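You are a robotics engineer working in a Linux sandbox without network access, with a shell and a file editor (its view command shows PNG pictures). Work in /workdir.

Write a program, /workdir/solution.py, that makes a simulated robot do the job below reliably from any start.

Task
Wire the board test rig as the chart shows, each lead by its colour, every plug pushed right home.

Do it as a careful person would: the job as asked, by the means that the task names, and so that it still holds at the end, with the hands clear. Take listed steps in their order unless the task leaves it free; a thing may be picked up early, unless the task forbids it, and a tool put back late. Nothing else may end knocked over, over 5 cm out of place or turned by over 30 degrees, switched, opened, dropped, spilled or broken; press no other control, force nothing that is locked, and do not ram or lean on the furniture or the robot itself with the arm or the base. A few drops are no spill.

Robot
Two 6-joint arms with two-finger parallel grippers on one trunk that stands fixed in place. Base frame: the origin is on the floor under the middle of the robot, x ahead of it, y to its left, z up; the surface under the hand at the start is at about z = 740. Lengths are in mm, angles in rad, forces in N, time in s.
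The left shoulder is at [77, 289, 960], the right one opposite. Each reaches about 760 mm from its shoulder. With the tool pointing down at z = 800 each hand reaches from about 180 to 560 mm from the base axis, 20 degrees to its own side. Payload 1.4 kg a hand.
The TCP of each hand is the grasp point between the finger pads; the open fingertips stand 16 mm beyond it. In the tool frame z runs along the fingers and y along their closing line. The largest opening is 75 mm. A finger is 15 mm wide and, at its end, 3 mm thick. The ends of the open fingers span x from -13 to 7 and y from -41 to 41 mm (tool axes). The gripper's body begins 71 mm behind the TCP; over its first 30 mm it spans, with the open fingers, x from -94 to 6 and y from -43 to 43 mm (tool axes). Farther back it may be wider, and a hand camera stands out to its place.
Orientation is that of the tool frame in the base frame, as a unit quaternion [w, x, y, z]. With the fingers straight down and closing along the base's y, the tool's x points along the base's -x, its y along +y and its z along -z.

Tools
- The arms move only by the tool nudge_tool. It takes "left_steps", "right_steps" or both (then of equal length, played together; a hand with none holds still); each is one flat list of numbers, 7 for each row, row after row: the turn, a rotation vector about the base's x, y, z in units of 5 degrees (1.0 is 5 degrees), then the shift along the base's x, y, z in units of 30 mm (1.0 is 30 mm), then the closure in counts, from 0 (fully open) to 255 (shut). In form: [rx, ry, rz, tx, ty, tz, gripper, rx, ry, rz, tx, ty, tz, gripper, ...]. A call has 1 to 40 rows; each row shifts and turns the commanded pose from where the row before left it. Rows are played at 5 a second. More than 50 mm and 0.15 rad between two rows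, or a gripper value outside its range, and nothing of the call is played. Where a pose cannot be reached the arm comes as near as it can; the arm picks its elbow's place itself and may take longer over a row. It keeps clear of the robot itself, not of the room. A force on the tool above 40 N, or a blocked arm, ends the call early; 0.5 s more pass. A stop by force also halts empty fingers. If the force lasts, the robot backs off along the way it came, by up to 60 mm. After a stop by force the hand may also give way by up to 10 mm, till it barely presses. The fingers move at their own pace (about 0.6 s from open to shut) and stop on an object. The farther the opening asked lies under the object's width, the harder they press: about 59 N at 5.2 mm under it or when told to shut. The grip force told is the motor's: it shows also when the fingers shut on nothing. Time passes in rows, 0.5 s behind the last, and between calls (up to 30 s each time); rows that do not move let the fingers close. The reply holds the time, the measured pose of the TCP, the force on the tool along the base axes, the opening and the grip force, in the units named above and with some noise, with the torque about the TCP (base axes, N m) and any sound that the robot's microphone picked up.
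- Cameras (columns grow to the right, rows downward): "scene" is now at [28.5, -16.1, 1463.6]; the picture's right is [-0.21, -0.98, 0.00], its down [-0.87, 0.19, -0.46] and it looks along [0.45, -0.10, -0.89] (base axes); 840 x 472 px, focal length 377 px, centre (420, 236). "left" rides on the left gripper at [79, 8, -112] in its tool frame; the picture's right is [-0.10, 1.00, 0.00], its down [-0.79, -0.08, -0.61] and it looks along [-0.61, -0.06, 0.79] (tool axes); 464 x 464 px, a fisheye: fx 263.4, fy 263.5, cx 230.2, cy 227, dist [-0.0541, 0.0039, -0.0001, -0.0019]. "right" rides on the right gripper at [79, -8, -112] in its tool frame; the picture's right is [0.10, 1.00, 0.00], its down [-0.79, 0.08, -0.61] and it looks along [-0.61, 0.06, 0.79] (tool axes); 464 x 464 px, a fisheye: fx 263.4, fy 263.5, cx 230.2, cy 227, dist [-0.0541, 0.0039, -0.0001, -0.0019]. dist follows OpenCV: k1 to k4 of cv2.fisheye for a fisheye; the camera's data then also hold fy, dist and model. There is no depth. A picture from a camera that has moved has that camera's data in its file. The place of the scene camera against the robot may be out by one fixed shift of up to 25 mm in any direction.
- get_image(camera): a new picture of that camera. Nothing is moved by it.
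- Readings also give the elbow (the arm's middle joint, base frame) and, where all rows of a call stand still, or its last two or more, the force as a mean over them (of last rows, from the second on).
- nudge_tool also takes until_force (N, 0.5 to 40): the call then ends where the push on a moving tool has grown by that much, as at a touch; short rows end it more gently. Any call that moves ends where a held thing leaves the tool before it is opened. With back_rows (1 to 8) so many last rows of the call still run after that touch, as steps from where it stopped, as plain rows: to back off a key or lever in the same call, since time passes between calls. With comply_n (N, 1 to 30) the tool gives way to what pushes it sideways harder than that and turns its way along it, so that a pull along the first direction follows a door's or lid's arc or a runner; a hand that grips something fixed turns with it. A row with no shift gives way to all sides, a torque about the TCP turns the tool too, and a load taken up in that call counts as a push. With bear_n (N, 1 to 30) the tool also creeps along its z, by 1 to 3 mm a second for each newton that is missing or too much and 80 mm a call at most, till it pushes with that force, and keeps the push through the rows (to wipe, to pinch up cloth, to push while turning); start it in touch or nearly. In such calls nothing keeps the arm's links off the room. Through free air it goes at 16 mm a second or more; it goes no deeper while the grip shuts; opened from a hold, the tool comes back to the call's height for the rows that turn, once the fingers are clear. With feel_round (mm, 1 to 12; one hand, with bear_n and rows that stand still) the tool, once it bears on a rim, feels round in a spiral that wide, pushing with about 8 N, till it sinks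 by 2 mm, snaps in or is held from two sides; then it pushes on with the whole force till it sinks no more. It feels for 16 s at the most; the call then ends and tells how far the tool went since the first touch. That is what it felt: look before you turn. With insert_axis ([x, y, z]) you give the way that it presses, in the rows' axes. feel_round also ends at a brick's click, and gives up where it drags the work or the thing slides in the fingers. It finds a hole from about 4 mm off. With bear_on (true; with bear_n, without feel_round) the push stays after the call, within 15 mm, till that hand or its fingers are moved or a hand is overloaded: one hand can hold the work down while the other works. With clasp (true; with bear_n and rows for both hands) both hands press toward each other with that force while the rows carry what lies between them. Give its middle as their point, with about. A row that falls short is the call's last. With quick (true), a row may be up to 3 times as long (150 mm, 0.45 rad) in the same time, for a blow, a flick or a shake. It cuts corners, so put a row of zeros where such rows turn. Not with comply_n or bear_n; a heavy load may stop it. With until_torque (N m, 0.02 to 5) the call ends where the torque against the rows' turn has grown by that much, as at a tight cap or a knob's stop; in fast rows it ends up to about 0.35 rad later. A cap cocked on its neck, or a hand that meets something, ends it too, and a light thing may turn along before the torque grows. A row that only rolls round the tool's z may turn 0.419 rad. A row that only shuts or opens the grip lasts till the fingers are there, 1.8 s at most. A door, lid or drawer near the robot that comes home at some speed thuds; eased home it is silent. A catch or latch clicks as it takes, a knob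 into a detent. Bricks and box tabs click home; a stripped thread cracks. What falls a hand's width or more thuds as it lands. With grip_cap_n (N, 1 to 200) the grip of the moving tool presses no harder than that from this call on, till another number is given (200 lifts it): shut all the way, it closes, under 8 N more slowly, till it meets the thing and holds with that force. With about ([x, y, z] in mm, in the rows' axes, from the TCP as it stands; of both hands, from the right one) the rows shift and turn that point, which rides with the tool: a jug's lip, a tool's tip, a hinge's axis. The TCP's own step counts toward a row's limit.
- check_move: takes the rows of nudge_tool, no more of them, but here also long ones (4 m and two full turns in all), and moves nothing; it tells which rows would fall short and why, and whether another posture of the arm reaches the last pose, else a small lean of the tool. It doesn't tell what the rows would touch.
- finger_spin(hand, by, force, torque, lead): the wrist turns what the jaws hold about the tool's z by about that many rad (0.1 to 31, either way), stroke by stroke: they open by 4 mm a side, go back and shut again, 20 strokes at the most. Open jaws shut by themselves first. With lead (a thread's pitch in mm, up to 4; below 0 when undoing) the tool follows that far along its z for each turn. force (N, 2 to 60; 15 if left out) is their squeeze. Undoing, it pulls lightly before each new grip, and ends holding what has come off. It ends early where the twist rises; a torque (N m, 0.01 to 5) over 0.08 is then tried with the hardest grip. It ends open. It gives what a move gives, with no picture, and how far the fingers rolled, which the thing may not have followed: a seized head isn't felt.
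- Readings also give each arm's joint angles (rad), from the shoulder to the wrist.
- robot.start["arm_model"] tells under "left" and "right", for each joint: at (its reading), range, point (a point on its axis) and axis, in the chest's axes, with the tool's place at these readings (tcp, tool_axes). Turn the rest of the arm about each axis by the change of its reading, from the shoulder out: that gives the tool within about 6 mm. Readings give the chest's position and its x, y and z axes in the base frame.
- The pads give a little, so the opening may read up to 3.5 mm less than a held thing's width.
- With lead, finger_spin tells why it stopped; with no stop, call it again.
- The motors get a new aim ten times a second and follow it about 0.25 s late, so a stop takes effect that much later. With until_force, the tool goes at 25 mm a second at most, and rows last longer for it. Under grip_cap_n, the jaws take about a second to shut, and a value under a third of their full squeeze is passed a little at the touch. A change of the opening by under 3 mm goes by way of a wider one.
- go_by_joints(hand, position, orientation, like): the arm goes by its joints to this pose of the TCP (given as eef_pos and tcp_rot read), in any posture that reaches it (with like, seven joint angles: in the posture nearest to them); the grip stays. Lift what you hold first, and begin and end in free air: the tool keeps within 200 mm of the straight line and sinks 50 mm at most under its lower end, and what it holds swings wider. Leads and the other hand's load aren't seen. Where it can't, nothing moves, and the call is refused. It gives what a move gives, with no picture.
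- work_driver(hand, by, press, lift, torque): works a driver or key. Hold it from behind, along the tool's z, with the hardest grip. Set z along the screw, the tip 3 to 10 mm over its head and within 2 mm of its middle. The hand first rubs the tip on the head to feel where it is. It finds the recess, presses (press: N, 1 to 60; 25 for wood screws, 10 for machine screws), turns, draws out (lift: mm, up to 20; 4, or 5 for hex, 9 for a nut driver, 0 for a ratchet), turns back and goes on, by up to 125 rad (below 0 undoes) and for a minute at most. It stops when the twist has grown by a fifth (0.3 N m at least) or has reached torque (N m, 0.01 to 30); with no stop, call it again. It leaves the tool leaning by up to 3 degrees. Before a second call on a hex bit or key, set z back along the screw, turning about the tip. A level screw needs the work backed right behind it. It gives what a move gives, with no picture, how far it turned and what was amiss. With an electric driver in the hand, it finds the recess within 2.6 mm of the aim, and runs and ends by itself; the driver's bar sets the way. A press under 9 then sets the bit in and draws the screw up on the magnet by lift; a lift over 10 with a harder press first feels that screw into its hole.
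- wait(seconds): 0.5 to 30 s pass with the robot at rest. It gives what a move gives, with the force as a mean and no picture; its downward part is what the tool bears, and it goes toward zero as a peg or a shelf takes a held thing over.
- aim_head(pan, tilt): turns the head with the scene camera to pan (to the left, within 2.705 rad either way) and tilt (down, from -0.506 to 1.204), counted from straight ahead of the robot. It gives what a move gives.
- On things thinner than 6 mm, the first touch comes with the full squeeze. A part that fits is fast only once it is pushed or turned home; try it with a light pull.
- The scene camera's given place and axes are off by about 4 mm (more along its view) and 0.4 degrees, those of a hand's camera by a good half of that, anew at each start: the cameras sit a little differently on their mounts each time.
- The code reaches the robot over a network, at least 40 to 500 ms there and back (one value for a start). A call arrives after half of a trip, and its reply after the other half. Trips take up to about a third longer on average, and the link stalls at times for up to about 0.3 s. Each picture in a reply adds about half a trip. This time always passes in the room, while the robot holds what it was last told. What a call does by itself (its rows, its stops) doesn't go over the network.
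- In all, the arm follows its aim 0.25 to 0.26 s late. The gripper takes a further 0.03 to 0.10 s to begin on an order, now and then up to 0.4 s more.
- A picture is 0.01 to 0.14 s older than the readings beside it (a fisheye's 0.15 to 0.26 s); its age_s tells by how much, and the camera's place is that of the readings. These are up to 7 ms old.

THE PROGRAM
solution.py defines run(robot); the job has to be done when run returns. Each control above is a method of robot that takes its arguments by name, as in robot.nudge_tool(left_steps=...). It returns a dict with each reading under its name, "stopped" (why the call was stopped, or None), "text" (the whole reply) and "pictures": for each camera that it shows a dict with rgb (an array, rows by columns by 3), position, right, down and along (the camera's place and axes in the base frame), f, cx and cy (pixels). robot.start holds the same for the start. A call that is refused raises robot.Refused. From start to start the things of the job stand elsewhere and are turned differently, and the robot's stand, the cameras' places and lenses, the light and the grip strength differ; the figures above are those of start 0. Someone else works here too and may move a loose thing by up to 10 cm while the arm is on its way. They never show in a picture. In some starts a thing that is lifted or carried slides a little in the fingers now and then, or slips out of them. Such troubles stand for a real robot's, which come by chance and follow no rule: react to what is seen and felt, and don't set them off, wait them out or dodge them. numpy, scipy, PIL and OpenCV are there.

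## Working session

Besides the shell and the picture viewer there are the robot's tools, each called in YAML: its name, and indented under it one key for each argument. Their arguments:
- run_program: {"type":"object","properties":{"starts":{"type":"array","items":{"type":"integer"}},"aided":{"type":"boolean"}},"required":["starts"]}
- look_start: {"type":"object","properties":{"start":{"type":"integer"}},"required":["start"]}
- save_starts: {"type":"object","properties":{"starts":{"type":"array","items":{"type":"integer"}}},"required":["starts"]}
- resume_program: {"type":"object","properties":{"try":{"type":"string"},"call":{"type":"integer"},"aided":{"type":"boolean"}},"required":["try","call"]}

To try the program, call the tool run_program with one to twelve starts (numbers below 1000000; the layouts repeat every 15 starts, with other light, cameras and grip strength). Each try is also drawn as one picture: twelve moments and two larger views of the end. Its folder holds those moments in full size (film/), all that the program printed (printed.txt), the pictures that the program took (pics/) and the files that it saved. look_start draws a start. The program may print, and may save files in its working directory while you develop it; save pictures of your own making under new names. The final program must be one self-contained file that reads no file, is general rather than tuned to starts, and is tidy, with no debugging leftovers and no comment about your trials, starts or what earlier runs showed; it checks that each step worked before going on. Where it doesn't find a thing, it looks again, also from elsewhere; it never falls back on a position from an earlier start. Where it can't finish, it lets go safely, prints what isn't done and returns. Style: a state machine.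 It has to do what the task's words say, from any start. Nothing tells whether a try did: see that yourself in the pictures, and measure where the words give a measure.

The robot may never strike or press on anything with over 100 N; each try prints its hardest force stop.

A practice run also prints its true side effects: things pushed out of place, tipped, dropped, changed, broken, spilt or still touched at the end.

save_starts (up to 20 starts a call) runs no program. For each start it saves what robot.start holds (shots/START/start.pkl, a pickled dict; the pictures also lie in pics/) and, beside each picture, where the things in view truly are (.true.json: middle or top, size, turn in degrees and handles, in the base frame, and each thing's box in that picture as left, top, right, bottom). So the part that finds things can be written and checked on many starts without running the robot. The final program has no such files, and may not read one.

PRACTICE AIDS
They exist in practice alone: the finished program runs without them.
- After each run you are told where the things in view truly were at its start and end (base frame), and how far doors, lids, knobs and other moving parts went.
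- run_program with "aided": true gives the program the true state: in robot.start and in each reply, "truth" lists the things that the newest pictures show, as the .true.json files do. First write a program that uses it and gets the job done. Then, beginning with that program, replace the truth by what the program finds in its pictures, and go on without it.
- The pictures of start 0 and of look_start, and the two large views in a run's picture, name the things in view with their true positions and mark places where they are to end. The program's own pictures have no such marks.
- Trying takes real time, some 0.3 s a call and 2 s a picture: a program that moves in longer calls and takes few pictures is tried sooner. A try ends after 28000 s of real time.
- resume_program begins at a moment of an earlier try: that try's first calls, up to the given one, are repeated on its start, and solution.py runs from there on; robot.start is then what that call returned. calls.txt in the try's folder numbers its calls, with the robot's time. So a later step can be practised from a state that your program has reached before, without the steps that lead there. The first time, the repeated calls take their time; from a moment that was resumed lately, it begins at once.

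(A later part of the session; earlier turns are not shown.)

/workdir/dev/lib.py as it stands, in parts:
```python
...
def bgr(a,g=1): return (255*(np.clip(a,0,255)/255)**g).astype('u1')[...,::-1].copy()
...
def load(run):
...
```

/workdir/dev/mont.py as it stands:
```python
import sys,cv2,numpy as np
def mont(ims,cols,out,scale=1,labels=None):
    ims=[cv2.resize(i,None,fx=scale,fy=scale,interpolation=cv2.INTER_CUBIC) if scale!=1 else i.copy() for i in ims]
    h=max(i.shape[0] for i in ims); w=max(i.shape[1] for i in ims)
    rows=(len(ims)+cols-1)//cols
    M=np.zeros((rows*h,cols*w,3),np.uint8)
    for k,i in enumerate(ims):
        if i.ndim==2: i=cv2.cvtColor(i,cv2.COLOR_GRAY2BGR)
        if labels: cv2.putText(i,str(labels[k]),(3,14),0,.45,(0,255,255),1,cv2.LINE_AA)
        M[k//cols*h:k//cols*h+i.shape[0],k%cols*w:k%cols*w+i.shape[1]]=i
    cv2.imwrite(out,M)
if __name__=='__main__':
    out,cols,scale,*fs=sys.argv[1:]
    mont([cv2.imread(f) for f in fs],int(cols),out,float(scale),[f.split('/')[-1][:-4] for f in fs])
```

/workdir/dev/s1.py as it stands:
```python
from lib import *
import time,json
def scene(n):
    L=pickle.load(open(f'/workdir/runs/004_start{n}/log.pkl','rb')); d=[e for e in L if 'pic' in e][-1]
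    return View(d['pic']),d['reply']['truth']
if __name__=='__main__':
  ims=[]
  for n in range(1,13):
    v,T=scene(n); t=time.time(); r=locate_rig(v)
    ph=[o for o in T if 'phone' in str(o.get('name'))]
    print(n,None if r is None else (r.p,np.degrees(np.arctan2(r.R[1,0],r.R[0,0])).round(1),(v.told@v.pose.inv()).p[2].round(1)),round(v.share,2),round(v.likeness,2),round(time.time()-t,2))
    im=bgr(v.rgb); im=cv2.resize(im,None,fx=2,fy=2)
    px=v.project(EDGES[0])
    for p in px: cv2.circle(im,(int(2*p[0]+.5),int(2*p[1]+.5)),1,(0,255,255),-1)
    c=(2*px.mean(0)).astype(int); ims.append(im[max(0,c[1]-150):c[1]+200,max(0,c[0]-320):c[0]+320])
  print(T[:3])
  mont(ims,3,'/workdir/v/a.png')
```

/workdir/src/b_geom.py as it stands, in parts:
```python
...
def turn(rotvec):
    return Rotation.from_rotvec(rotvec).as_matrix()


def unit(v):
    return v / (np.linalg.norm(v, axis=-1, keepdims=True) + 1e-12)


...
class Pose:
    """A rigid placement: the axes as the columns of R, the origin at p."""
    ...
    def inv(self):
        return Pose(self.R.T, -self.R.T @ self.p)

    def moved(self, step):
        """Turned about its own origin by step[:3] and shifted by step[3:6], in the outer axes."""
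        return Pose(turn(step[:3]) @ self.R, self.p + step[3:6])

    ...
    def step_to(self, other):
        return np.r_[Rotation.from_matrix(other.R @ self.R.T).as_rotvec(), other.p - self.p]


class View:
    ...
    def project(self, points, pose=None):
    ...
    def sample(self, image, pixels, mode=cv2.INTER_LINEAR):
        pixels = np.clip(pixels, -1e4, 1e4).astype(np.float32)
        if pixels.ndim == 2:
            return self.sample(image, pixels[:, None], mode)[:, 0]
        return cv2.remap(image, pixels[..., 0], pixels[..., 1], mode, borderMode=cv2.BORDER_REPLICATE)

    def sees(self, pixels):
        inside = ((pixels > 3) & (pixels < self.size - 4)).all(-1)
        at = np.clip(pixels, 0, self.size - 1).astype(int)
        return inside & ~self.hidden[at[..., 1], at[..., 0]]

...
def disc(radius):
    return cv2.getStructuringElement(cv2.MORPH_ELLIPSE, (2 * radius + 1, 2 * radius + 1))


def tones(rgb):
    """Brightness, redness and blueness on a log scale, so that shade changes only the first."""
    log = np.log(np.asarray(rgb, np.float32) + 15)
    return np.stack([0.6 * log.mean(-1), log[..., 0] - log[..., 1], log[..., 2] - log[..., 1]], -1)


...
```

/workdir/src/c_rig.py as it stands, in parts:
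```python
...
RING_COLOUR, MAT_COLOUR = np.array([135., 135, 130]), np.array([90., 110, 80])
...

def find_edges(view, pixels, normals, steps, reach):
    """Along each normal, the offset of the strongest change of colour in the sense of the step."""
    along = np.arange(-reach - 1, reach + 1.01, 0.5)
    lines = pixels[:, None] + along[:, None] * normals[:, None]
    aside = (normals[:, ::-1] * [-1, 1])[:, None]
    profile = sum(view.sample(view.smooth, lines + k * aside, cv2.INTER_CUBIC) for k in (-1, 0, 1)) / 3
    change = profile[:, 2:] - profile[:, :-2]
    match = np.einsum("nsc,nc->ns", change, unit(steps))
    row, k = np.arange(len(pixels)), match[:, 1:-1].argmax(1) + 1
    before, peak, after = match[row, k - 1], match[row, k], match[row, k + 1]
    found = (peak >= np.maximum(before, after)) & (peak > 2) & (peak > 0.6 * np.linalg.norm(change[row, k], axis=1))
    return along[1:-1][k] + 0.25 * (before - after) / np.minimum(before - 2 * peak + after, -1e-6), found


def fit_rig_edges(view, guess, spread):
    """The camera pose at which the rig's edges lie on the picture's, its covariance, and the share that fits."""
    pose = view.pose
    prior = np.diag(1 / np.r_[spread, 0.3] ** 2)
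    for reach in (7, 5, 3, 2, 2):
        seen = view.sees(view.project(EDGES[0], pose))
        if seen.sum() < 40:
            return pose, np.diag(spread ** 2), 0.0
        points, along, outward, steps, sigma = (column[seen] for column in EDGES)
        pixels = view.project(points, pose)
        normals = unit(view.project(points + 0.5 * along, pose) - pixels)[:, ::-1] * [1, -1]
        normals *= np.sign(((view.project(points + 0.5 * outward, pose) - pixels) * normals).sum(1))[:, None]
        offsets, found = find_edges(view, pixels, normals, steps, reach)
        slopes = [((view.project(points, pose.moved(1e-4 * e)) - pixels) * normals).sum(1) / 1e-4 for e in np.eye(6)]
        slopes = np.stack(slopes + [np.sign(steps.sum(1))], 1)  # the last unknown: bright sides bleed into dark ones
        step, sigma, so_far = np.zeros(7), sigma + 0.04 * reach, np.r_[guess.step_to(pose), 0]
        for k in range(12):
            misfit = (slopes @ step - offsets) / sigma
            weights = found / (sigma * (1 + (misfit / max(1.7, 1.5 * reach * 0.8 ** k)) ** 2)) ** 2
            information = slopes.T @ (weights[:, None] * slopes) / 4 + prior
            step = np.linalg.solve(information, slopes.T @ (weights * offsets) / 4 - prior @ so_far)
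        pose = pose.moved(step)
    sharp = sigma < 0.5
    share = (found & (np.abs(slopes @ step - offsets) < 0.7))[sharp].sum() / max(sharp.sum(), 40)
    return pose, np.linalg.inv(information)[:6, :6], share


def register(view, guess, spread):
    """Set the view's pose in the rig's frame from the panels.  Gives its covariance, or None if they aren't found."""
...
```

View /workdir/v/a.png

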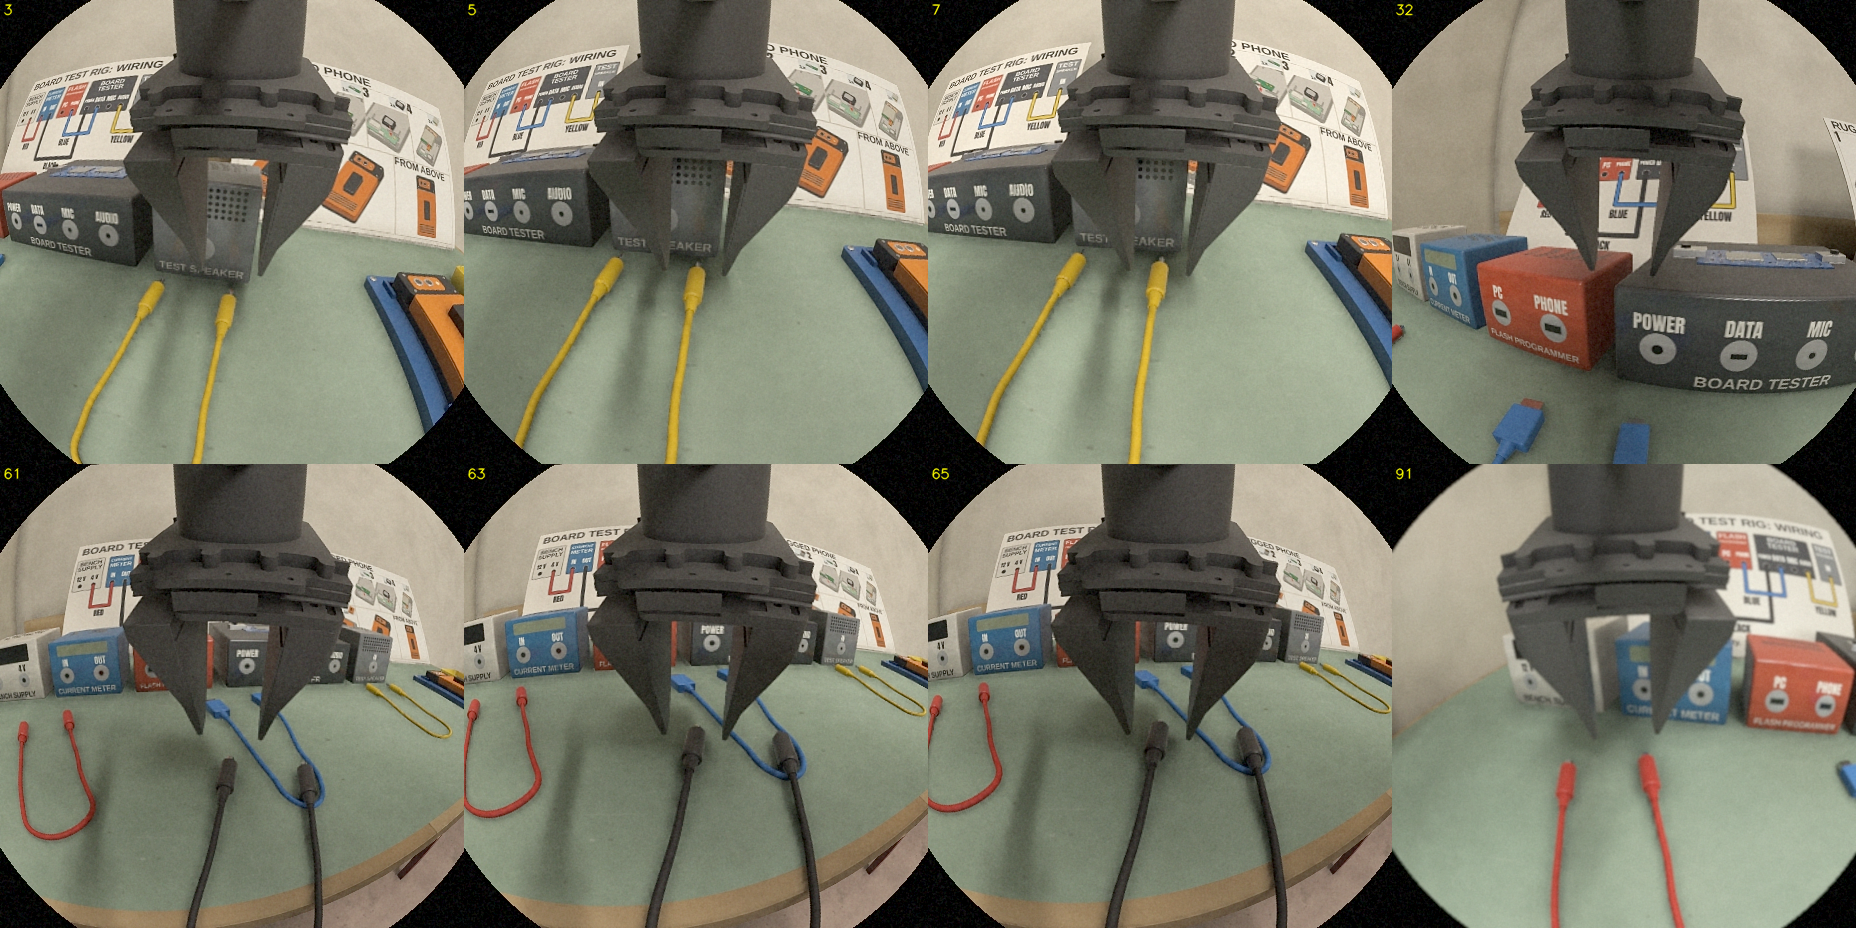

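```bash
cd /workdir && python3 - <<'E'
s=open('src/c_rig.py').read()
old=s[s.index('def find_edges('):s.index('def fit_rig_edges(')]
s=s.replace(old,'')
s=s.replace("offsets, found = find_edges(view, pixels, normals, steps, reach)","offsets, strength = find_edges(view, view.smooth, pixels, normals, steps, reach)\n        found = strength > 2")
open('src/c_rig.py','w').write(s)
s=open('src/b_geom.py').read()
s+='''

def find_edges(view, image, pixels, normals, steps, reach):
    """Along each normal, the offset and strength of the sharpest change of the image in the sense of the step."""
    along = np.arange(-reach - 1, reach + 1.01, 0.5)
    lines = pixels[:, None] + along[:, None] * normals[:, None]
    aside = (normals[:, ::-1] * [-1, 1])[:, None]
    profile = sum(view.sample(image, lines + k * aside, cv2.INTER_CUBIC) for k in (-1, 0, 1)) / 3
    change = np.atleast_3d(profile[:, 2:] - profile[:, :-2])
    match = np.einsum("nsc,nc->ns", change, unit(steps))
    row, k = np.arange(len(pixels)), match[:, 1:-1].argmax(1) + 1
    before, peak, after = match[row, k - 1], match[row, k], match[row, k + 1]
    found = (peak >= np.maximum(before, after)) & (peak > 0.6 * np.linalg.norm(change[row, k], axis=1))
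    return along[1:-1][k] + 0.25 * (before - after) / np.minimum(before - 2 * peak + after, -1e-6), peak * found


def outline(view, parts, pose, spacing=1.5):
    """Points on the outline of convex parts, in the parts' own frame, and the outward normals in the picture."""
    hulls = []
    for part in parts:
        pixels = view.project(pose(part)).astype(np.float32)
        order = cv2.convexHull(pixels, returnPoints=False)[:, 0]
        hulls.append((part[order], pixels[order]))
    points, normals = [], []
    for corners, pixels in hulls:
        corners, sides = np.vstack([corners, corners[:1]]), np.roll(pixels, -1, 0) - pixels
        ends = np.r_[0, np.cumsum(np.linalg.norm(sides, axis=1))]
        for at in np.arange(spacing / 2, ends[-1], spacing):
            k = np.searchsorted(ends, at, "right") - 1
            share = (at - ends[k]) / (ends[k + 1] - ends[k])
            pixel = [float(v) for v in pixels[k] + share * sides[k]]
            if all(cv2.pointPolygonTest(other, pixel, True) < -1.5 for _, other in hulls if other is not pixels):
                points.append(corners[k] + share * (corners[k + 1] - corners[k]))
                normals.append(unit(sides[k])[::-1] * [1, -1])
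    return np.array(points).reshape(-1, 3), np.array(normals).reshape(-1, 2)


Fit = namedtuple("Fit", "pose covariance share")


def fit_outline(view, image, parts, guess, spread, wanted, start=None, reaches=(4, 3, 2, 2)):
    """The pose at which the parts' outline lies where the image falls off.  The spread is in the guess's own
    axes, and wanted picks the points of the outline that count."""
    prior = np.diag(1 / np.r_[spread, 0.25] ** 2)
    level = Pose(np.eye(3), np.zeros(3))
    total = np.r_[level.step_to(guess.inv() @ (start or guess)), 0]
    for reach in reaches:
        pose = guess @ level.moved(total)
        points, normals = outline(view, parts, pose)
        pixels = view.project(pose(points))
        keep = view.sees(pixels) & wanted(points)
        if keep.sum() < 12:
            return Fit(pose, np.diag(np.square(spread)), 0.0)
        points, normals, pixels = points[keep], normals[keep], pixels[keep]
        offsets, strength = find_edges(view, image, pixels, normals, -np.ones((len(points), 1)), reach)
        slopes = [((view.project((guess @ level.moved(total[:6] + 1e-4 * e))(points)) - pixels) * normals).sum(1) / 1e-4
                  for e in np.eye(6)]
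        slopes = np.stack(slopes + [np.ones(len(points))], 1)  # the last unknown: blur widens or thins the outline
        found, sigma = strength > 2, 0.2 + 0.05 * reach + 1.5 / np.maximum(strength, 1)
        step, total[6] = np.zeros(7), 0
        for k in range(10):
            misfit = (slopes @ step - offsets) / sigma
            weights = found / (sigma * (1 + (misfit / max(1.7, 1.5 * reach * 0.75 ** k)) ** 2)) ** 2 / 3
            information = slopes.T @ (weights[:, None] * slopes) + prior
            step = np.linalg.solve(information, slopes.T @ (weights * offsets) - prior @ total)
        total += step
    share = np.mean(found & (np.abs(slopes @ step - offsets) < 0.8))
    return Fit(guess @ level.moved(total), np.linalg.inv(information)[:6, :6], share)
'''
open('src/b_geom.py','w').write(s)
E
cat > src/d_plugs.py <<'E'


# ---------------------------------------------------------------- the plugs

class Shape:
    """A plug's shape.  Its frame has x along the pin and the origin in the front face of the body."""

    def __init__(self, pin, length, width, height):
        self.pin, self.length, self.width, self.height = pin, length, width, height
        self.round = width == height
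        self.body = self.solid(0, -length, width, height)
        self.relief = np.vstack([circle(-length, 3.75), circle(-length - 10, 2.3)])
        self.stub = np.vstack([circle(-length - 10, 2), circle(-length - 18, 2)])
        self.halo = self.solid(3, -length - 7, width + 7, height + 7)
        self.tip = Pose(np.eye(3), pin * X)

    def solid(self, front, back, width, height):
        if self.round:
            return np.vstack([circle(front, width / 2), circle(back, width / 2)])
        corners = np.array([(x, y * width / 2, z * height / 2) for x in (front, back) for y in (-1, 1) for z in (-1, 1)])
        inward = -0.7 * np.sign(corners - corners.mean(0))
        return np.vstack([corners + inward * (1 - axis) for axis in np.eye(3)])

    def lying(self, x, y, yaw):
        """The pose on the bench with the middle of the body at this place."""
        R = turn(yaw * Z)
        return Pose(R, np.array([x, y, self.height / 2]) + R[:, 0] * self.length / 2)


def circle(x, radius):
    angles = np.radians(np.arange(0, 360, 15))
    return np.stack([np.full(len(angles), x), radius * np.cos(angles), radius * np.sin(angles)], 1)


SHAPES = {"barrel": Shape(10, 28, 12, 12), "jack": Shape(12, 30, 11, 11),
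          "usb-a": Shape(9, 28, 18, 9), "usb-c": Shape(6, 28, 14, 9)}
HUES = {"red": ((1.0, 0.25), 0.25, 0.5), "yellow": ((-0.25, -1.0), 0.12, 0.4), "blue": ((-1.0, 0.8), 0.12, 0.35)}
CONTRASTS = {"red": (1, -1, 0), "yellow": (0.5, 0.5, -1), "blue": (-1, 0, 1), "black": (-0.3, -0.5, -0.2)}
Plug = namedtuple("Plug", "colour kind pose score")


def mat_colour(view):
    x, y = np.mgrid[-260:-8:6.0, -400:400:6.0]
    pixels = view.project(np.stack([x, y, 0 * x], -1).reshape(-1, 3))
    colours = view.sample(view.smooth, pixels[view.sees(pixels)]) if view.sees(pixels).any() else np.zeros((0, 3))
    green = colours[(colours[:, 1] > 1.03 * colours[:, 0]) & (colours[:, 1] > 1.03 * colours[:, 2])]
    return np.median(green, axis=0) if len(green) > 20 else MAT_COLOUR


def colour_map(view, colour):
    """How far each pixel shows a lead of that colour, from 0 to 1."""
    rgb = view.smooth * (MAT_COLOUR / mat_colour(view)).astype(np.float32)
    hue = (tones(rgb) - tones(MAT_COLOUR))[..., 1:]
    maps = {name: np.clip((hue @ np.float32(way) - low) / span, 0, 1) for name, (way, low, span) in HUES.items()}
    if colour != "black":
        return maps[colour] * (1 - maps["red"] * (colour == "yellow"))
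    around = cv2.morphologyEx(rgb[..., 1], cv2.MORPH_CLOSE, disc(24 if view.fisheye else 6))
    return np.clip((0.8 - rgb[..., 1] / np.maximum(around, 30)) / 0.3, 0, 1) * (1 - np.maximum.reduce(list(maps.values())))


def contrast_map(view, colour):
    return view.smooth @ np.float32(CONTRASTS[colour])


def plug_likeness(view, image, shape, pose):
    """The colour within the plug's outline less that around it; image holds the colour and what can be seen."""
    parts = (shape.halo, shape.stub, shape.relief, shape.body)
    pixels = np.split(view.project(pose(np.vstack(parts))), np.cumsum([len(part) for part in parts[:-1]]))
    both = np.vstack(pixels[:2])
    corner, zoom = both.min(0), 63 / np.ptp(both, axis=0).max()
    labels = np.zeros((64, 64), np.uint8)
    for label, part in zip((1, 2, 2, 3), pixels):
        cv2.fillConvexPoly(labels, cv2.convexHull(((part - corner) * zoom * 16).astype(np.int32)), label, shift=4)
    patch = cv2.warpAffine(image, np.c_[zoom * np.eye(2), -zoom * corner], (64, 64))
    labels, seen = labels.ravel(), patch[..., 1].ravel()
    area = np.bincount(labels, minlength=4) + 1e-6
    visible = np.bincount(labels, seen, 4)
    mean = np.bincount(labels, patch[..., 0].ravel() * seen, 4) / np.maximum(visible, 0.7 * area)
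    return 0.7 * mean[3] + 0.3 * mean[2] - mean[1]


def settle_plug(likeness, spot):
    """Climb from this place and yaw to the nearest best."""
    best = likeness(spot)
    for size in (1, 0.5, 0.25):
        for _ in range(5):
            c, s = np.cos(spot[2]), np.sin(spot[2])
            steps = size * np.array([[4 * c, 4 * s, 0], [-2 * s, 2 * c, 0], [0, 0, 0.15]])
            score, step = max(((likeness(spot + step), step) for step in (*steps, *-steps)), key=lambda e: e[0])
            if score <= best:
                break
            best, spot = score, spot + step
    return best, spot


def find_plugs(view, colour, kinds, near=None, within=150):
    """The plugs of that colour that lie before the panels, the clearest first."""
    image = np.dstack([colour_map(view, colour), ~view.hidden]).astype(np.float32)
    x, y = np.mgrid[-420:0:2.0, -520:480:2.0]
    pixels = view.project(np.stack([x, y, 5 + 0 * x], -1))
    usable = view.sees(pixels) & (np.hypot(x - view.pose.p[0], y - view.pose.p[1]) < 3.2 * view.pose.p[2])
    if near is not None:
        usable &= np.hypot(x - near[0], y - near[1]) < within
    plan = view.sample(image[..., 0], pixels) * usable
    plan = cv2.GaussianBlur(plan, (0, 0), 2) - cv2.GaussianBlur(plan, (0, 0), 8)
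    peaks = np.argwhere((plan == ndimage.maximum_filter(plan, 9)) & (plan > 0.22))
    plugs = []
    for row, column in sorted(peaks, key=lambda peak: -plan[tuple(peak)])[:10]:
        place = np.array([x[row, column], y[row, column]])
        for kind in kinds:
            shape = SHAPES[kind]

            def likeness(spot):
                return plug_likeness(view, image, shape, shape.lying(*spot))

            spots = [np.r_[place + shift * np.array([np.cos(yaw), np.sin(yaw)]), yaw]
                     for yaw in np.radians(np.arange(0, 360, 22.5)) for shift in (-5, 5)]
            spots.sort(key=lambda spot: -likeness(spot))
            score, spot = max((settle_plug(likeness, spot) for spot in spots[:2]), key=lambda e: e[0])
            if score > 0.5:
                plugs.append(Plug(colour, kind, shape.lying(*spot), score))
    kept = []
    for plug in sorted(plugs, key=lambda plug: -plug.score):
        if all(np.linalg.norm(middle(plug) - middle(other)) > 14 for other in kept):
            kept.append(plug)
    return kept


def middle(plug):
    return plug.pose(-SHAPES[plug.kind].length / 2 * X)


def fit_plug(view, colour, kind, guess, spread, start=None, reaches=(4, 3, 2, 2)):
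    shape = SHAPES[kind]
    return fit_outline(view, contrast_map(view, colour), (shape.body, shape.relief, shape.stub), guess, spread,
                       lambda points: points[:, 0] > -shape.length - 9, start, reaches)
E
cd dev && cat > s3.py <<'E'
from s1 import *
S=pickle.load(open('scenes.pkl','rb'))
KINDS={'red':['barrel'],'black':['barrel'],'blue':['usb-a','usb-c'],'yellow':['jack']}
for n in range(1,13):
    v,T=scene(n); R,p,rR,rp=S[n]; v.pose=Pose(R,p); r=Pose(rR,rp); t=time.time(); s=''
    rows=[]
    for col in KINDS:
        P=find_plugs(v,col,KINDS[col]); tr=[o for o in T if o['name']==col+' plug']
        for pl in P:
            sh=SHAPES[pl.kind]; c=r(pl.pose((sh.pin-sh.length-10)/2*X)); o=min(tr,key=lambda o:np.linalg.norm(c-o['centre']))
            yaw=np.degrees(np.arctan2(*(rR@pl.pose.R)[[1,0],0])); 
            rows.append((col,pl,c-o['centre'],(yaw-o['yaw']-90+180)%360-180,o['size']))
    m=np.median([x[2] for x in rows],0)
    print(n,round(time.time()-t,1),m.round(1),' | '.join(f"{c[:3]}{p.kind[-1] if c=='blue' else ''}{'!' if c=='blue' and (max(sz[:2])>16)!=(p.kind=='usb-a') else ''} {p.score:.2f} {np.linalg.norm((e-m)[:2]):.0f} {y:.0f}" for c,p,e,y,sz in rows))
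E
python3 s3.py
```

```text
1 0.9 [-3.2  3.6  0. ] red 0.68 1 0 | red 0.67 0 0 | bla 0.77 2 0 | bla 0.75 3 0 | bla 0.57 506 -26 | bla 0.51 491 -51 | blua 0.74 1 1 | bluc 0.72 0 1 | blua! 0.64 395 -90 | yel 0.58 1 -1 | yel 0.57 1 -1
2 0.9 [-2.3  2.5  0. ] red 0.75 0 -0 | red 0.73 0 2 | bla 0.78 1 -1 | bla 0.77 2 -1 | bla 0.63 469 116 | bla 0.60 471 -51 | bla 0.55 502 -29 | blua 0.78 1 -0 | bluc 0.77 1 -0 | blua! 0.63 386 -91 | yel 0.62 1 -1 | yel 0.62 1 -1
3 0.9 [ 3.8 -3.6  0.5] red 0.76 1 1 | red 0.74 1 -2 | bla 0.80 1 1 | bla 0.78 0 1 | bla 0.54 524 24 | bluc 0.79 0 -0 | blua 0.79 1 -0 | blua! 0.67 391 -101 | blua! 0.52 316 175 | blua! 0.51 315 175 | blua! 0.51 318 175 | yel 0.66 2 1 | yel 0.65 1 -2
4 0.9 [-4.1 -7.6  0.5] red 0.65 1 0 | red 0.64 1 -2 | bla 0.74 1 0 | bla 0.72 1 0 | bla 0.54 520 -15 | blua 0.73 1 1 | bluc 0.69 2 1 | blua! 0.56 397 -96 | blua! 0.53 373 14 | blua! 0.51 368 -170 | yel 0.57 1 -1 | yel 0.53 1 -1
5 0.8 [5.9 3.6 0.2] red 0.65 0 0 | red 0.65 1 0 | bla 0.75 0 -0 | bla 0.72 1 -0 | bla 0.52 327 75 | bla 0.51 522 -0 | blua 0.70 1 -0 | blua! 0.69 0 1 | blua! 0.62 402 -58 | blua! 0.50 369 -145 | yel 0.52 2 -1 | yel 0.51 2 -1
6 0.9 [2.2 3.3 0. ] red 0.70 1 -2 | red 0.68 1 -2 | bla 0.76 1 -1 | bla 0.70 3 1 | bla 0.51 505 -5 | blua 0.76 1 -0 | blua! 0.74 1 -3 | yel 0.66 3 -1 | yel 0.65 4 1
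7 0.9 [-4.   0.8  0. ] red 0.68 1 0 | red 0.68 1 -2 | bla 0.78 2 1 | bla 0.77 1 1 | bla 0.53 153 -95 | bla 0.51 508 -18 | blua 0.77 1 -1 | bluc 0.75 0 -1 | yel 0.59 1 -1 | yel 0.58 1 0
8 0.9 [-0.8  2.3  0.5] red 0.74 0 -1 | red 0.70 2 -1 | bla 0.76 0 0 | bla 0.74 0 -1 | bla 0.53 486 -3 | bluc 0.76 0 -1 | blua 0.74 1 -2 | blua! 0.59 493 79 | bluc 0.54 506 -109 | blua! 0.51 419 -179 | blua! 0.51 413 4 | yel 0.63 1 -0 | yel 0.61 1 -0
9 0.9 [ 4.1 -1.9  0. ] red 0.73 1 -1 | red 0.71 1 -1 | bla 0.78 0 -1 | bla 0.68 3 2 | bla 0.55 520 -2 | bla 0.52 332 74 | blua 0.79 1 0 | bluc 0.78 0 0 | blua! 0.57 419 -119 | yel 0.66 2 -1 | yel 0.65 2 -1
10 1.0 [-0.2  4.4  0. ] red 0.67 2 -1 | red 0.65 1 1 | red 0.58 131 -165 | red 0.57 108 10 | red 0.56 105 -1 | red 0.53 131 174 | bla 0.71 1 1 | bla 0.70 1 1 | bla 0.51 495 13 | blua! 0.74 2 1 | blua 0.71 1 -1 | blua! 0.54 419 -91 | blua! 0.54 373 -171 | blua! 0.53 400 87 | blua! 0.51 377 -172 | yel 0.51 2 -0 | yel 0.50 2 -0
11 0.7 [3.2 7.2 0.2] red 0.65 2 2 | red 0.63 1 0 | bla 0.71 2 -1 | bla 0.70 1 -1 | bla 0.55 529 -25 | blua 0.69 1 -1 | bluc 0.67 2 -1 | blua! 0.54 358 -170 | blua! 0.53 431 91 | yel 0.50 2 -1
12 1.1 [1.7 3.7 0.2] red 0.62 0 0 | red 0.62 1 0 | bla 0.66 0 -2 | bla 0.62 1 1 | bla 0.56 504 -13 | blua 0.70 1 -1 | blua! 0.69 2 1 | blua! 0.53 525 94 | yel 0.59 2 1 | yel 0.55 1 1
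```

```bash
cd /workdir && python3 - <<'E'
s=open('src/d_plugs.py').read()
old=s[s.index('def colour_map('):s.index('def contrast_map(')]
new='''def colour_maps(view):
    """How far each pixel shows the mat or a lead of each colour, from 0 to 1."""
    rgb = view.smooth * (MAT_COLOUR / mat_colour(view)).astype(np.float32)
    hue = (tones(rgb) - tones(MAT_COLOUR))[..., 1:]
    maps = {name: np.clip((hue @ np.float32(way) - low) / span, 0, 1) for name, (way, low, span) in HUES.items()}
    maps["yellow"] *= 1 - maps["red"]
    around = cv2.morphologyEx(rgb[..., 1], cv2.MORPH_CLOSE, disc(24 if view.fisheye else 6))
    dark = np.clip((0.8 - rgb[..., 1] / np.maximum(around, 30)) / 0.3, 0, 1)
    maps["black"] = dark * (1 - np.maximum.reduce(list(maps.values())))
    maps["mat"] = np.float32((np.linalg.norm(hue, axis=-1) < 0.14) & (rgb[..., 1] > 40))
    return maps


'''
s=s.replace(old,new)
s=s.replace('''    image = np.dstack([colour_map(view, colour), ~view.hidden]).astype(np.float32)
''','''    maps = colour_maps(view)
    image = np.dstack([maps[colour], ~view.hidden]).astype(np.float32)
''')
s=s.replace('''    plan = view.sample(image[..., 0], pixels) * usable
''','''    mat, seen = (cv2.blur(view.sample(layer * image[..., 1], pixels), (31, 31)) for layer in (maps["mat"], 1))
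    plan = view.sample(maps[colour], pixels) * usable
''')
s=s.replace("& (plan > 0.22))","& (plan > 0.2) & (mat > 0.4 * seen))").replace("if score > 0.5:","if score > 0.42:").replace("-520:480:2.0","-420:440:2.0")
open('src/d_plugs.py','w').write(s)
E
cd dev && python3 s3.py && cat >> lib.py <<'E'
KINDS={'red':['barrel'],'black':['barrel'],'blue':['usb-a','usb-c'],'yellow':['jack']}
def crop(v,c,half=40,S=4,parts=(),g=.7,flip=True):
    c=np.round(c).astype(int); M=np.array([[S,0,S*(half-c[0])],[0,S,S*(half-c[1])]],float)
    im=cv2.warpAffine(bgr(v.rgb,g),M,(2*half*S,2*half*S),flags=cv2.INTER_CUBIC)
    for ps,pose,col in parts:
        pts,_=outline(v,ps,pose)
        for p in v.project(pose(pts))@M[:,:2].T+M[:,2]: cv2.circle(im,(int(p[0]*16),int(p[1]*16)),10,col,-1,cv2.LINE_AA,4)
    return im[::-1,::-1].copy() if flip else im
def yawof(R): return np.degrees(np.arctan2(R[1,0],R[0,0]))
E
cat > h1.py <<'E'
from lib import *
V,L=load('007_start0'); ims=[];lab=[]
T=V[3].d['truth']
for n,cols in [(3,['yellow']),(5,['yellow']),(7,['yellow']),(32,['blue']),(61,['black','red','blue']),(63,['black']),(65,['black']),(91,['red']),(93,['red']),(95,['red'])]:
    v=V[n]
    if not v.registered: c=register(v,v.pose,[.03]*3+[8]*3); print('re',n,c is not None)
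    for col in cols:
        for pl in find_plugs(v,col,KINDS[col]):
            sh=SHAPES[pl.kind]; f=fit_plug(v,col,pl.kind,pl.pose,[.01,.01,.2,5,5,.05])
            print(n,col,pl.kind,round(pl.score,2),pl.pose.p,'->',f.pose.p,yawof(f.pose.R).round(1),'share',round(f.share,2),np.sqrt(np.diag(f.covariance))[3:5],'cam',v.pose.p)
            ims.append(crop(v,v.project(middle(pl)),36,4,[((sh.body,sh.relief),f.pose,(255,255,255))])); lab.append(f'{n} {pl.kind}')
mont(ims,7,'/workdir/v/a.png',1,lab)
E
python3 h1.py
```

```text
1 0.9 [-3.2  4.3  0. ] red 0.68 2 0 | red 0.67 1 0 | bla 0.77 2 0 | bla 0.75 2 0 | bla 0.44 40 -180 | blua 0.74 0 1 | bluc 0.72 1 1 | yel 0.58 0 -1 | yel 0.57 1 -1
2 0.8 [-2.3  2.6  0. ] red 0.75 0 -0 | red 0.73 0 2 | red 0.56 16 -176 | bla 0.78 0 -1 | bla 0.77 2 -1 | bla 0.44 40 -179 | blua 0.78 1 -0 | bluc 0.77 1 -0 | yel 0.62 1 -1 | yel 0.62 1 -1
3 0.9 [ 4.  -3.3  0. ] red 0.76 0 1 | red 0.74 1 -2 | bla 0.80 1 1 | bla 0.78 0 1 | bla 0.45 38 -177 | bluc 0.79 0 -0 | blua 0.79 0 -0 | yel 0.66 1 1 | yel 0.65 0 -2
4 0.8 [-4.2 -7.   0. ] red 0.65 1 0 | red 0.64 2 -2 | bla 0.74 1 0 | bla 0.72 0 0 | bla 0.44 42 178 | blua 0.73 1 1 | bluc 0.69 2 1 | yel 0.57 1 -1 | yel 0.53 1 -1
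5 0.6 [5.8 3.9 0. ] red 0.65 0 0 | red 0.65 1 0 | bla 0.75 0 -0 | bla 0.72 1 -0 | bla 0.46 45 180 | blua 0.70 1 -0 | blua! 0.69 1 1 | yel 0.52 1 -1 | yel 0.51 2 -1
6 0.8 [1.7 3.6 0. ] red 0.70 0 -2 | red 0.68 1 -2 | bla 0.76 1 -1 | bla 0.70 3 1 | bla 0.43 41 177 | blua 0.76 0 -0 | blua! 0.74 1 -3 | yel 0.66 3 -1 | yel 0.65 3 1
7 0.7 [-4.1  1.   0. ] red 0.68 1 0 | red 0.68 1 -2 | bla 0.78 3 1 | bla 0.77 1 1 | bla 0.53 153 -95 | blua 0.77 1 -1 | bluc 0.75 0 -1 | yel 0.59 1 -1 | yel 0.58 1 0
8 0.8 [-0.6  2.6  0. ] red 0.74 1 -1 | red 0.70 2 -1 | bla 0.76 0 0 | bla 0.74 0 -1 | bla 0.43 39 178 | bluc 0.76 0 -1 | blua 0.74 1 -2 | yel 0.63 1 -0 | yel 0.61 1 -0
9 0.8 [ 4.1 -1.8  0. ] red 0.73 1 -1 | red 0.71 1 -1 | bla 0.78 0 -1 | bla 0.68 3 2 | bla 0.43 37 173 | blua 0.79 1 0 | bluc 0.78 0 0 | yel 0.66 2 -1 | yel 0.65 2 -1
10 0.7 [0.5 4.7 0. ] red 0.67 1 -1 | red 0.65 1 1 | bla 0.71 0 1 | bla 0.70 0 1 | bla 0.60 244 -65 | bla 0.55 116 -65 | blua! 0.74 2 1 | blua 0.71 1 -1 | yel 0.51 2 -0 | yel 0.50 2 -0
11 0.5 [3.9 7.7 0.2] red 0.65 2 2 | red 0.63 1 0 | bla 0.71 1 -1 | bla 0.70 1 -1 | blua 0.69 0 -1 | bluc 0.67 1 -1 | yel 0.50 1 -1 | yel 0.47 2 1
12 0.8 [1.5 3.9 0. ] red 0.62 0 0 | red 0.62 1 0 | bla 0.66 0 -2 | bla 0.62 1 1 | bla 0.46 40 178 | blua 0.70 0 -1 | blua! 0.69 2 1 | yel 0.59 2 1 | yel 0.55 1 1Traceback (most recent call last):
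  File "/workdir/dev/h1.py", line 8, in <module>
    for pl in find_plugs(v,col,KINDS[col]):
              ~~~~~~~~~~^^^^^^^^^^^^^^^^^^
  File "built", line 497, in find_plugs
  File "built", line 453, in colour_maps
ValueError: The truth value of an array with more than one element is ambiguous. Use a.any() or a.all()
```

View /workdir/v/a.png

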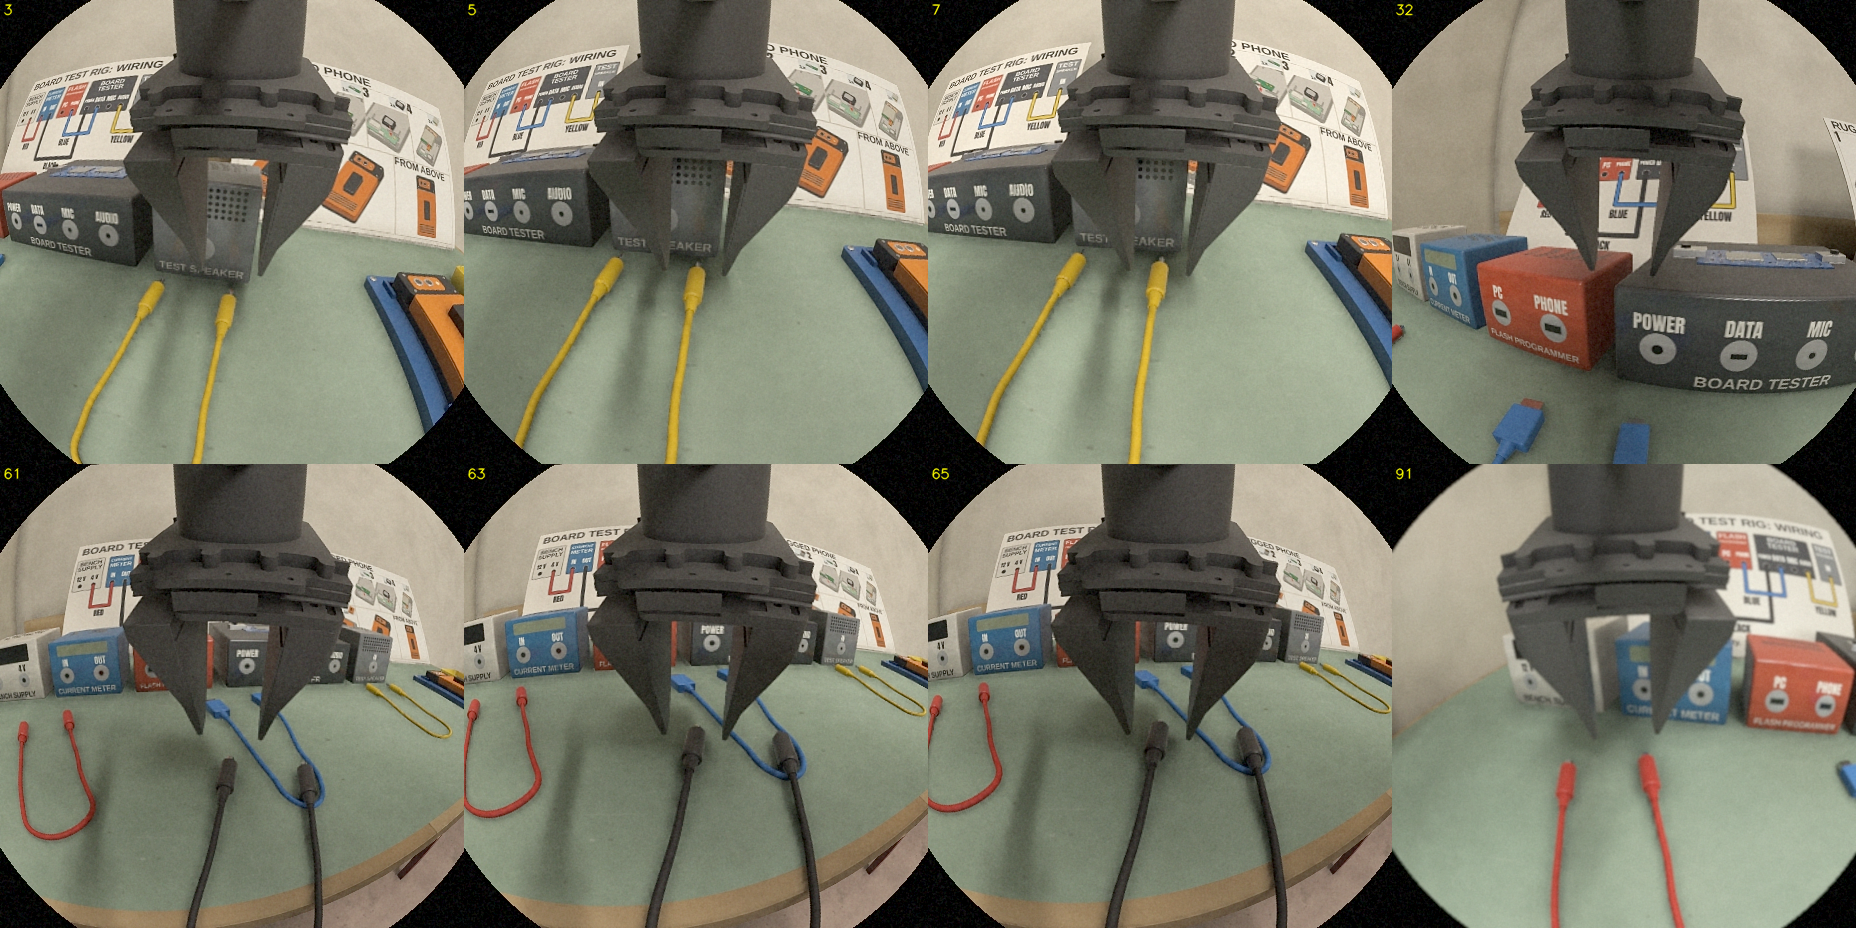

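```bash
cd /workdir && python3 - <<'E'
s=open('src/d_plugs.py').read()
s=s.replace("disc(24 if view.fisheye else 6)","disc(6 if view.fisheye is None else 24)")
s=s.replace("if all(np.linalg.norm(middle(plug) - middle(other)) > 14 for other in kept):","places = [other.pose.inv()(middle(plug)) for other in kept]\n        if not any(-70 < along < 15 and abs(aside) < 10 for along, aside, _ in places):")
open('src/d_plugs.py','w').write(s)
E
cd dev && python3 h1.py
```

```text
3 yellow jack 0.88 [ -29.03 -264.02    5.5 ] -> [ -29.69 -263.91    5.5 ] -2.2 share 0.88 [0.31 0.14] cam [-184.56 -320.67  123.38]
3 yellow jack 0.85 [ -30.05 -319.27    5.5 ] -> [ -32.68 -318.49    5.5 ] -2.9 share 0.89 [0.3  0.11] cam [-184.56 -320.67  123.38]
3 yellow jack 0.46 [-154.  -315.     5.5] -> [-161.36 -320.47    5.5 ] -172.2 share 0.18 [0.55 0.25] cam [-184.56 -320.67  123.38]
3 yellow jack 0.46 [-164.  -260.     5.5] -> [-164.6  -265.32    5.5 ] -172.7 share 0.31 [0.58 0.28] cam [-184.56 -320.67  123.38]
re 5 True
5 yellow jack 0.86 [ -28.  -263.     5.5] -> [ -29.09 -263.45    5.5 ] -1.3 share 0.87 [0.3  0.13] cam [-170.61 -320.01   94.4 ]
5 yellow jack 0.85 [ -29.03 -317.06    5.5 ] -> [ -31.86 -317.18    5.5 ] -2.2 share 0.84 [0.3 0.1] cam [-170.61 -320.01   94.4 ]
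5 yellow jack 0.45 [-146.  -262.5    5.5] -> [-144.79 -265.04    5.5 ] -177.8 share 0.19 [0.47 0.15] cam [-170.61 -320.01   94.4 ]
5 yellow jack 0.44 [-148.  -315.     5.5] -> [-139.39 -318.88    5.5 ] -175.3 share 0.21 [0.26 0.11] cam [-170.61 -320.01   94.4 ]
re 7 True
7 yellow jack 0.85 [ -28.  -262.5    5.5] -> [ -29.12 -263.38    5.5 ] -1.4 share 0.87 [0.29 0.13] cam [-170.02 -320.23   92.23]
7 yellow jack 0.84 [ -30.03 -316.99    5.5 ] -> [ -31.96 -317.09    5.5 ] -2.6 share 0.84 [0.29 0.1 ] cam [-170.02 -320.23   92.23]
7 yellow jack 0.44 [-153.  -314.5    5.5] -> [-146.85 -318.98    5.5 ] -174.3 share 0.19 [3.61 0.63] cam [-170.02 -320.23   92.23]
7 yellow jack 0.44 [-146.  -262.     5.5] -> [-139.74 -264.89    5.5 ] -178.2 share 0.16 [0.38 0.17] cam [-170.02 -320.23   92.23]
32 blue usb-a 0.76 [-53.59 -15.88   4.5 ] -> [-54.33 -16.45   4.49] 13.9 share 0.94 [0.11 0.12] cam [-123.11  -95.39  108.64]
32 blue usb-c 0.69 [-71.24 -77.51   4.5 ] -> [-69.01 -76.63   4.5 ] -166.9 share 0.87 [0.27 0.11] cam [-123.11  -95.39  108.64]
32 blue usb-c 0.59 [ 3.31 93.88  4.5 ] -> [ 4.59 91.57  4.5 ] -126.8 share 0.53 [0.94 0.39] cam [-123.11  -95.39  108.64]
61 black barrel 0.72 [-166.08   -8.33    6.  ] -> [-164.77   -9.33    6.  ] -19.9 share 0.84 [0.3  0.16] cam [-311.01   29.23  123.79]
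61 black barrel 0.66 [-224.87  -43.5     6.  ] -> [-220.88  -46.91    6.  ] -17.9 share 0.56 [0.33 0.17] cam [-311.01   29.23  123.79]
61 black barrel 0.65 [-183.14  -62.75    6.  ] -> [-183.2   -63.37    6.  ] -22.7 share 0.42 [0.52 0.23] cam [-311.01   29.23  123.79]
61 black barrel 0.52 [  -8.06 -191.84    6.  ] -> [  -8.06 -191.84    6.  ] 137.1 share 0.0 [5. 5.] cam [-311.01   29.23  123.79]
61 black barrel 0.47 [ -4.82 199.61   6.  ] -> [ -4.57 201.78   6.  ] -151.3 share 0.44 [3.34 0.83] cam [-311.01   29.23  123.79]
61 black barrel 0.46 [  1.94 -92.84   6.  ] -> [  1.59 -92.76   6.  ] -81.7 share 0.39 [4.92 2.2 ] cam [-311.01   29.23  123.79]
61 black barrel 0.45 [-7.32 77.19  6.  ] -> [-4.55 72.93  6.  ] -152.6 share 0.58 [1.69 0.74] cam [-311.01   29.23  123.79]
61 red barrel 0.82 [-90.55 197.08   6.  ] -> [-91.66 197.06   6.  ] 25.3 share 0.94 [0.87 0.3 ] cam [-311.01   29.23  123.79]
61 red barrel 0.82 [-68.2  146.81   6.  ] -> [-69.26 146.21   6.  ] 25.0 share 0.9 [0.88 0.25] cam [-311.01   29.23  123.79]
61 red barrel 0.43 [-170.09  162.42    6.  ] -> [-171.05  164.9     6.  ] -155.2 share 0.42 [1.42 0.42] cam [-311.01   29.23  123.79]
61 blue usb-c 0.88 [-56.47 -17.78   4.5 ] -> [-55.76 -16.28   4.5 ] 11.8 share 0.9 [0.85 0.74] cam [-311.01   29.23  123.79]
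61 blue usb-a 0.5 [ -1.62 181.71   4.5 ] -> [ -2.07 180.46   4.5 ] -153.7 share 0.54 [1.61 0.66] cam [-311.01   29.23  123.79]
61 blue usb-c 0.48 [ -2.93 100.75   4.5 ] -> [-2.3  99.64  4.5 ] -169.1 share 0.56 [1.39 0.9 ] cam [-311.01   29.23  123.79]
61 blue usb-c 0.43 [-120.19  -76.54    4.5 ] -> [-125.14  -78.24    4.5 ] -9.6 share 0.11 [1.   3.13] cam [-311.01   29.23  123.79]
63 black barrel 0.69 [-168.86   -6.83    6.  ] -> [-166.25   -8.6     6.  ] -20.2 share 0.62 [0.32 0.16] cam [-302.49   29.12   92.02]
63 black barrel 0.67 [-182.47  -59.4     6.  ] -> [-184.04  -60.48    6.  ] -16.2 share 0.53 [0.36 0.18] cam [-302.49   29.12   92.02]
63 black barrel 0.5 [-279.09   34.59    6.  ] -> [-283.57   37.19    6.  ] 154.8 share 0.23 [0.6  0.25] cam [-302.49   29.12   92.02]
63 black barrel 0.47 [-11.02  77.4    6.  ] -> [-10.56  72.03   6.  ] -150.3 share 0.37 [2.01 0.76] cam [-302.49   29.12   92.02]
65 black barrel 0.66 [-226.11  -41.67    6.  ] -> [-225.33  -44.12    6.  ] -20.1 share 0.37 [0.44 0.17] cam [-302.23   28.42   89.1 ]
65 black barrel 0.66 [-183.12  -59.55    6.  ] -> [-183.81  -60.68    6.  ] -15.6 share 0.5 [0.34 0.19] cam [-302.23   28.42   89.1 ]
65 black barrel 0.62 [-169.27   -5.98    6.  ] -> [-165.6    -8.82    6.  ] -20.2 share 0.57 [0.33 0.18] cam [-302.23   28.42   89.1 ]
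65 black barrel 0.5 [-279.58   34.6     6.  ] -> [-280.5    32.67    6.  ] 162.4 share 0.32 [0.43 0.16] cam [-302.23   28.42   89.1 ]
65 black barrel 0.43 [-17.14  73.22   6.  ] -> [-10.94  71.24   6.  ] -147.1 share 0.44 [2.03 0.85] cam [-302.23   28.42   89.1 ]
91 red barrel 0.86 [-90.36 197.58   6.  ] -> [-90.66 197.1    6.  ] 24.2 share 0.91 [0.25 0.12] cam [-201.74  102.4   124.01]
91 red barrel 0.86 [-67.04 146.69   6.  ] -> [-67.65 147.26   6.  ] 24.2 share 0.91 [0.28 0.12] cam [-201.74  102.4   124.01]
91 red barrel 0.47 [-0.96 69.1   6.  ] -> [-0.66 68.39  6.  ] 172.9 share 0.58 [0.69 0.33] cam [-201.74  102.4   124.01]
93 red barrel 0.86 [-67.67 146.42   6.  ] -> [-68.64 146.65   6.  ] 24.2 share 0.9 [0.26 0.1 ] cam [-196.21  100.73   95.78]
93 red barrel 0.86 [-91.79 195.82   6.  ] -> [-91.69 195.97   6.  ] 24.9 share 0.89 [0.27 0.12] cam [-196.21  100.73   95.78]
93 red barrel 0.46 [-0.94 69.1   6.  ] -> [-0.07 68.62  6.  ] 172.4 share 0.46 [0.82 0.35] cam [-196.21  100.73   95.78]
95 red barrel 0.87 [-67.96 146.3    6.  ] -> [-68.66 146.86   5.99] 23.8 share 0.96 [0.29 0.11] cam [-196.12  100.97   83.37]
95 red barrel 0.82 [-90.46 195.3    6.  ] -> [-92.19 195.99   6.  ] 24.5 share 0.83 [0.31 0.12] cam [-196.12  100.97   83.37]
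95 red barrel 0.45 [-0.88 69.14  6.  ] -> [-0.81 68.92  6.  ] 171.7 share 0.44 [0.86 0.33] cam [-196.12  100.97   83.37]
```

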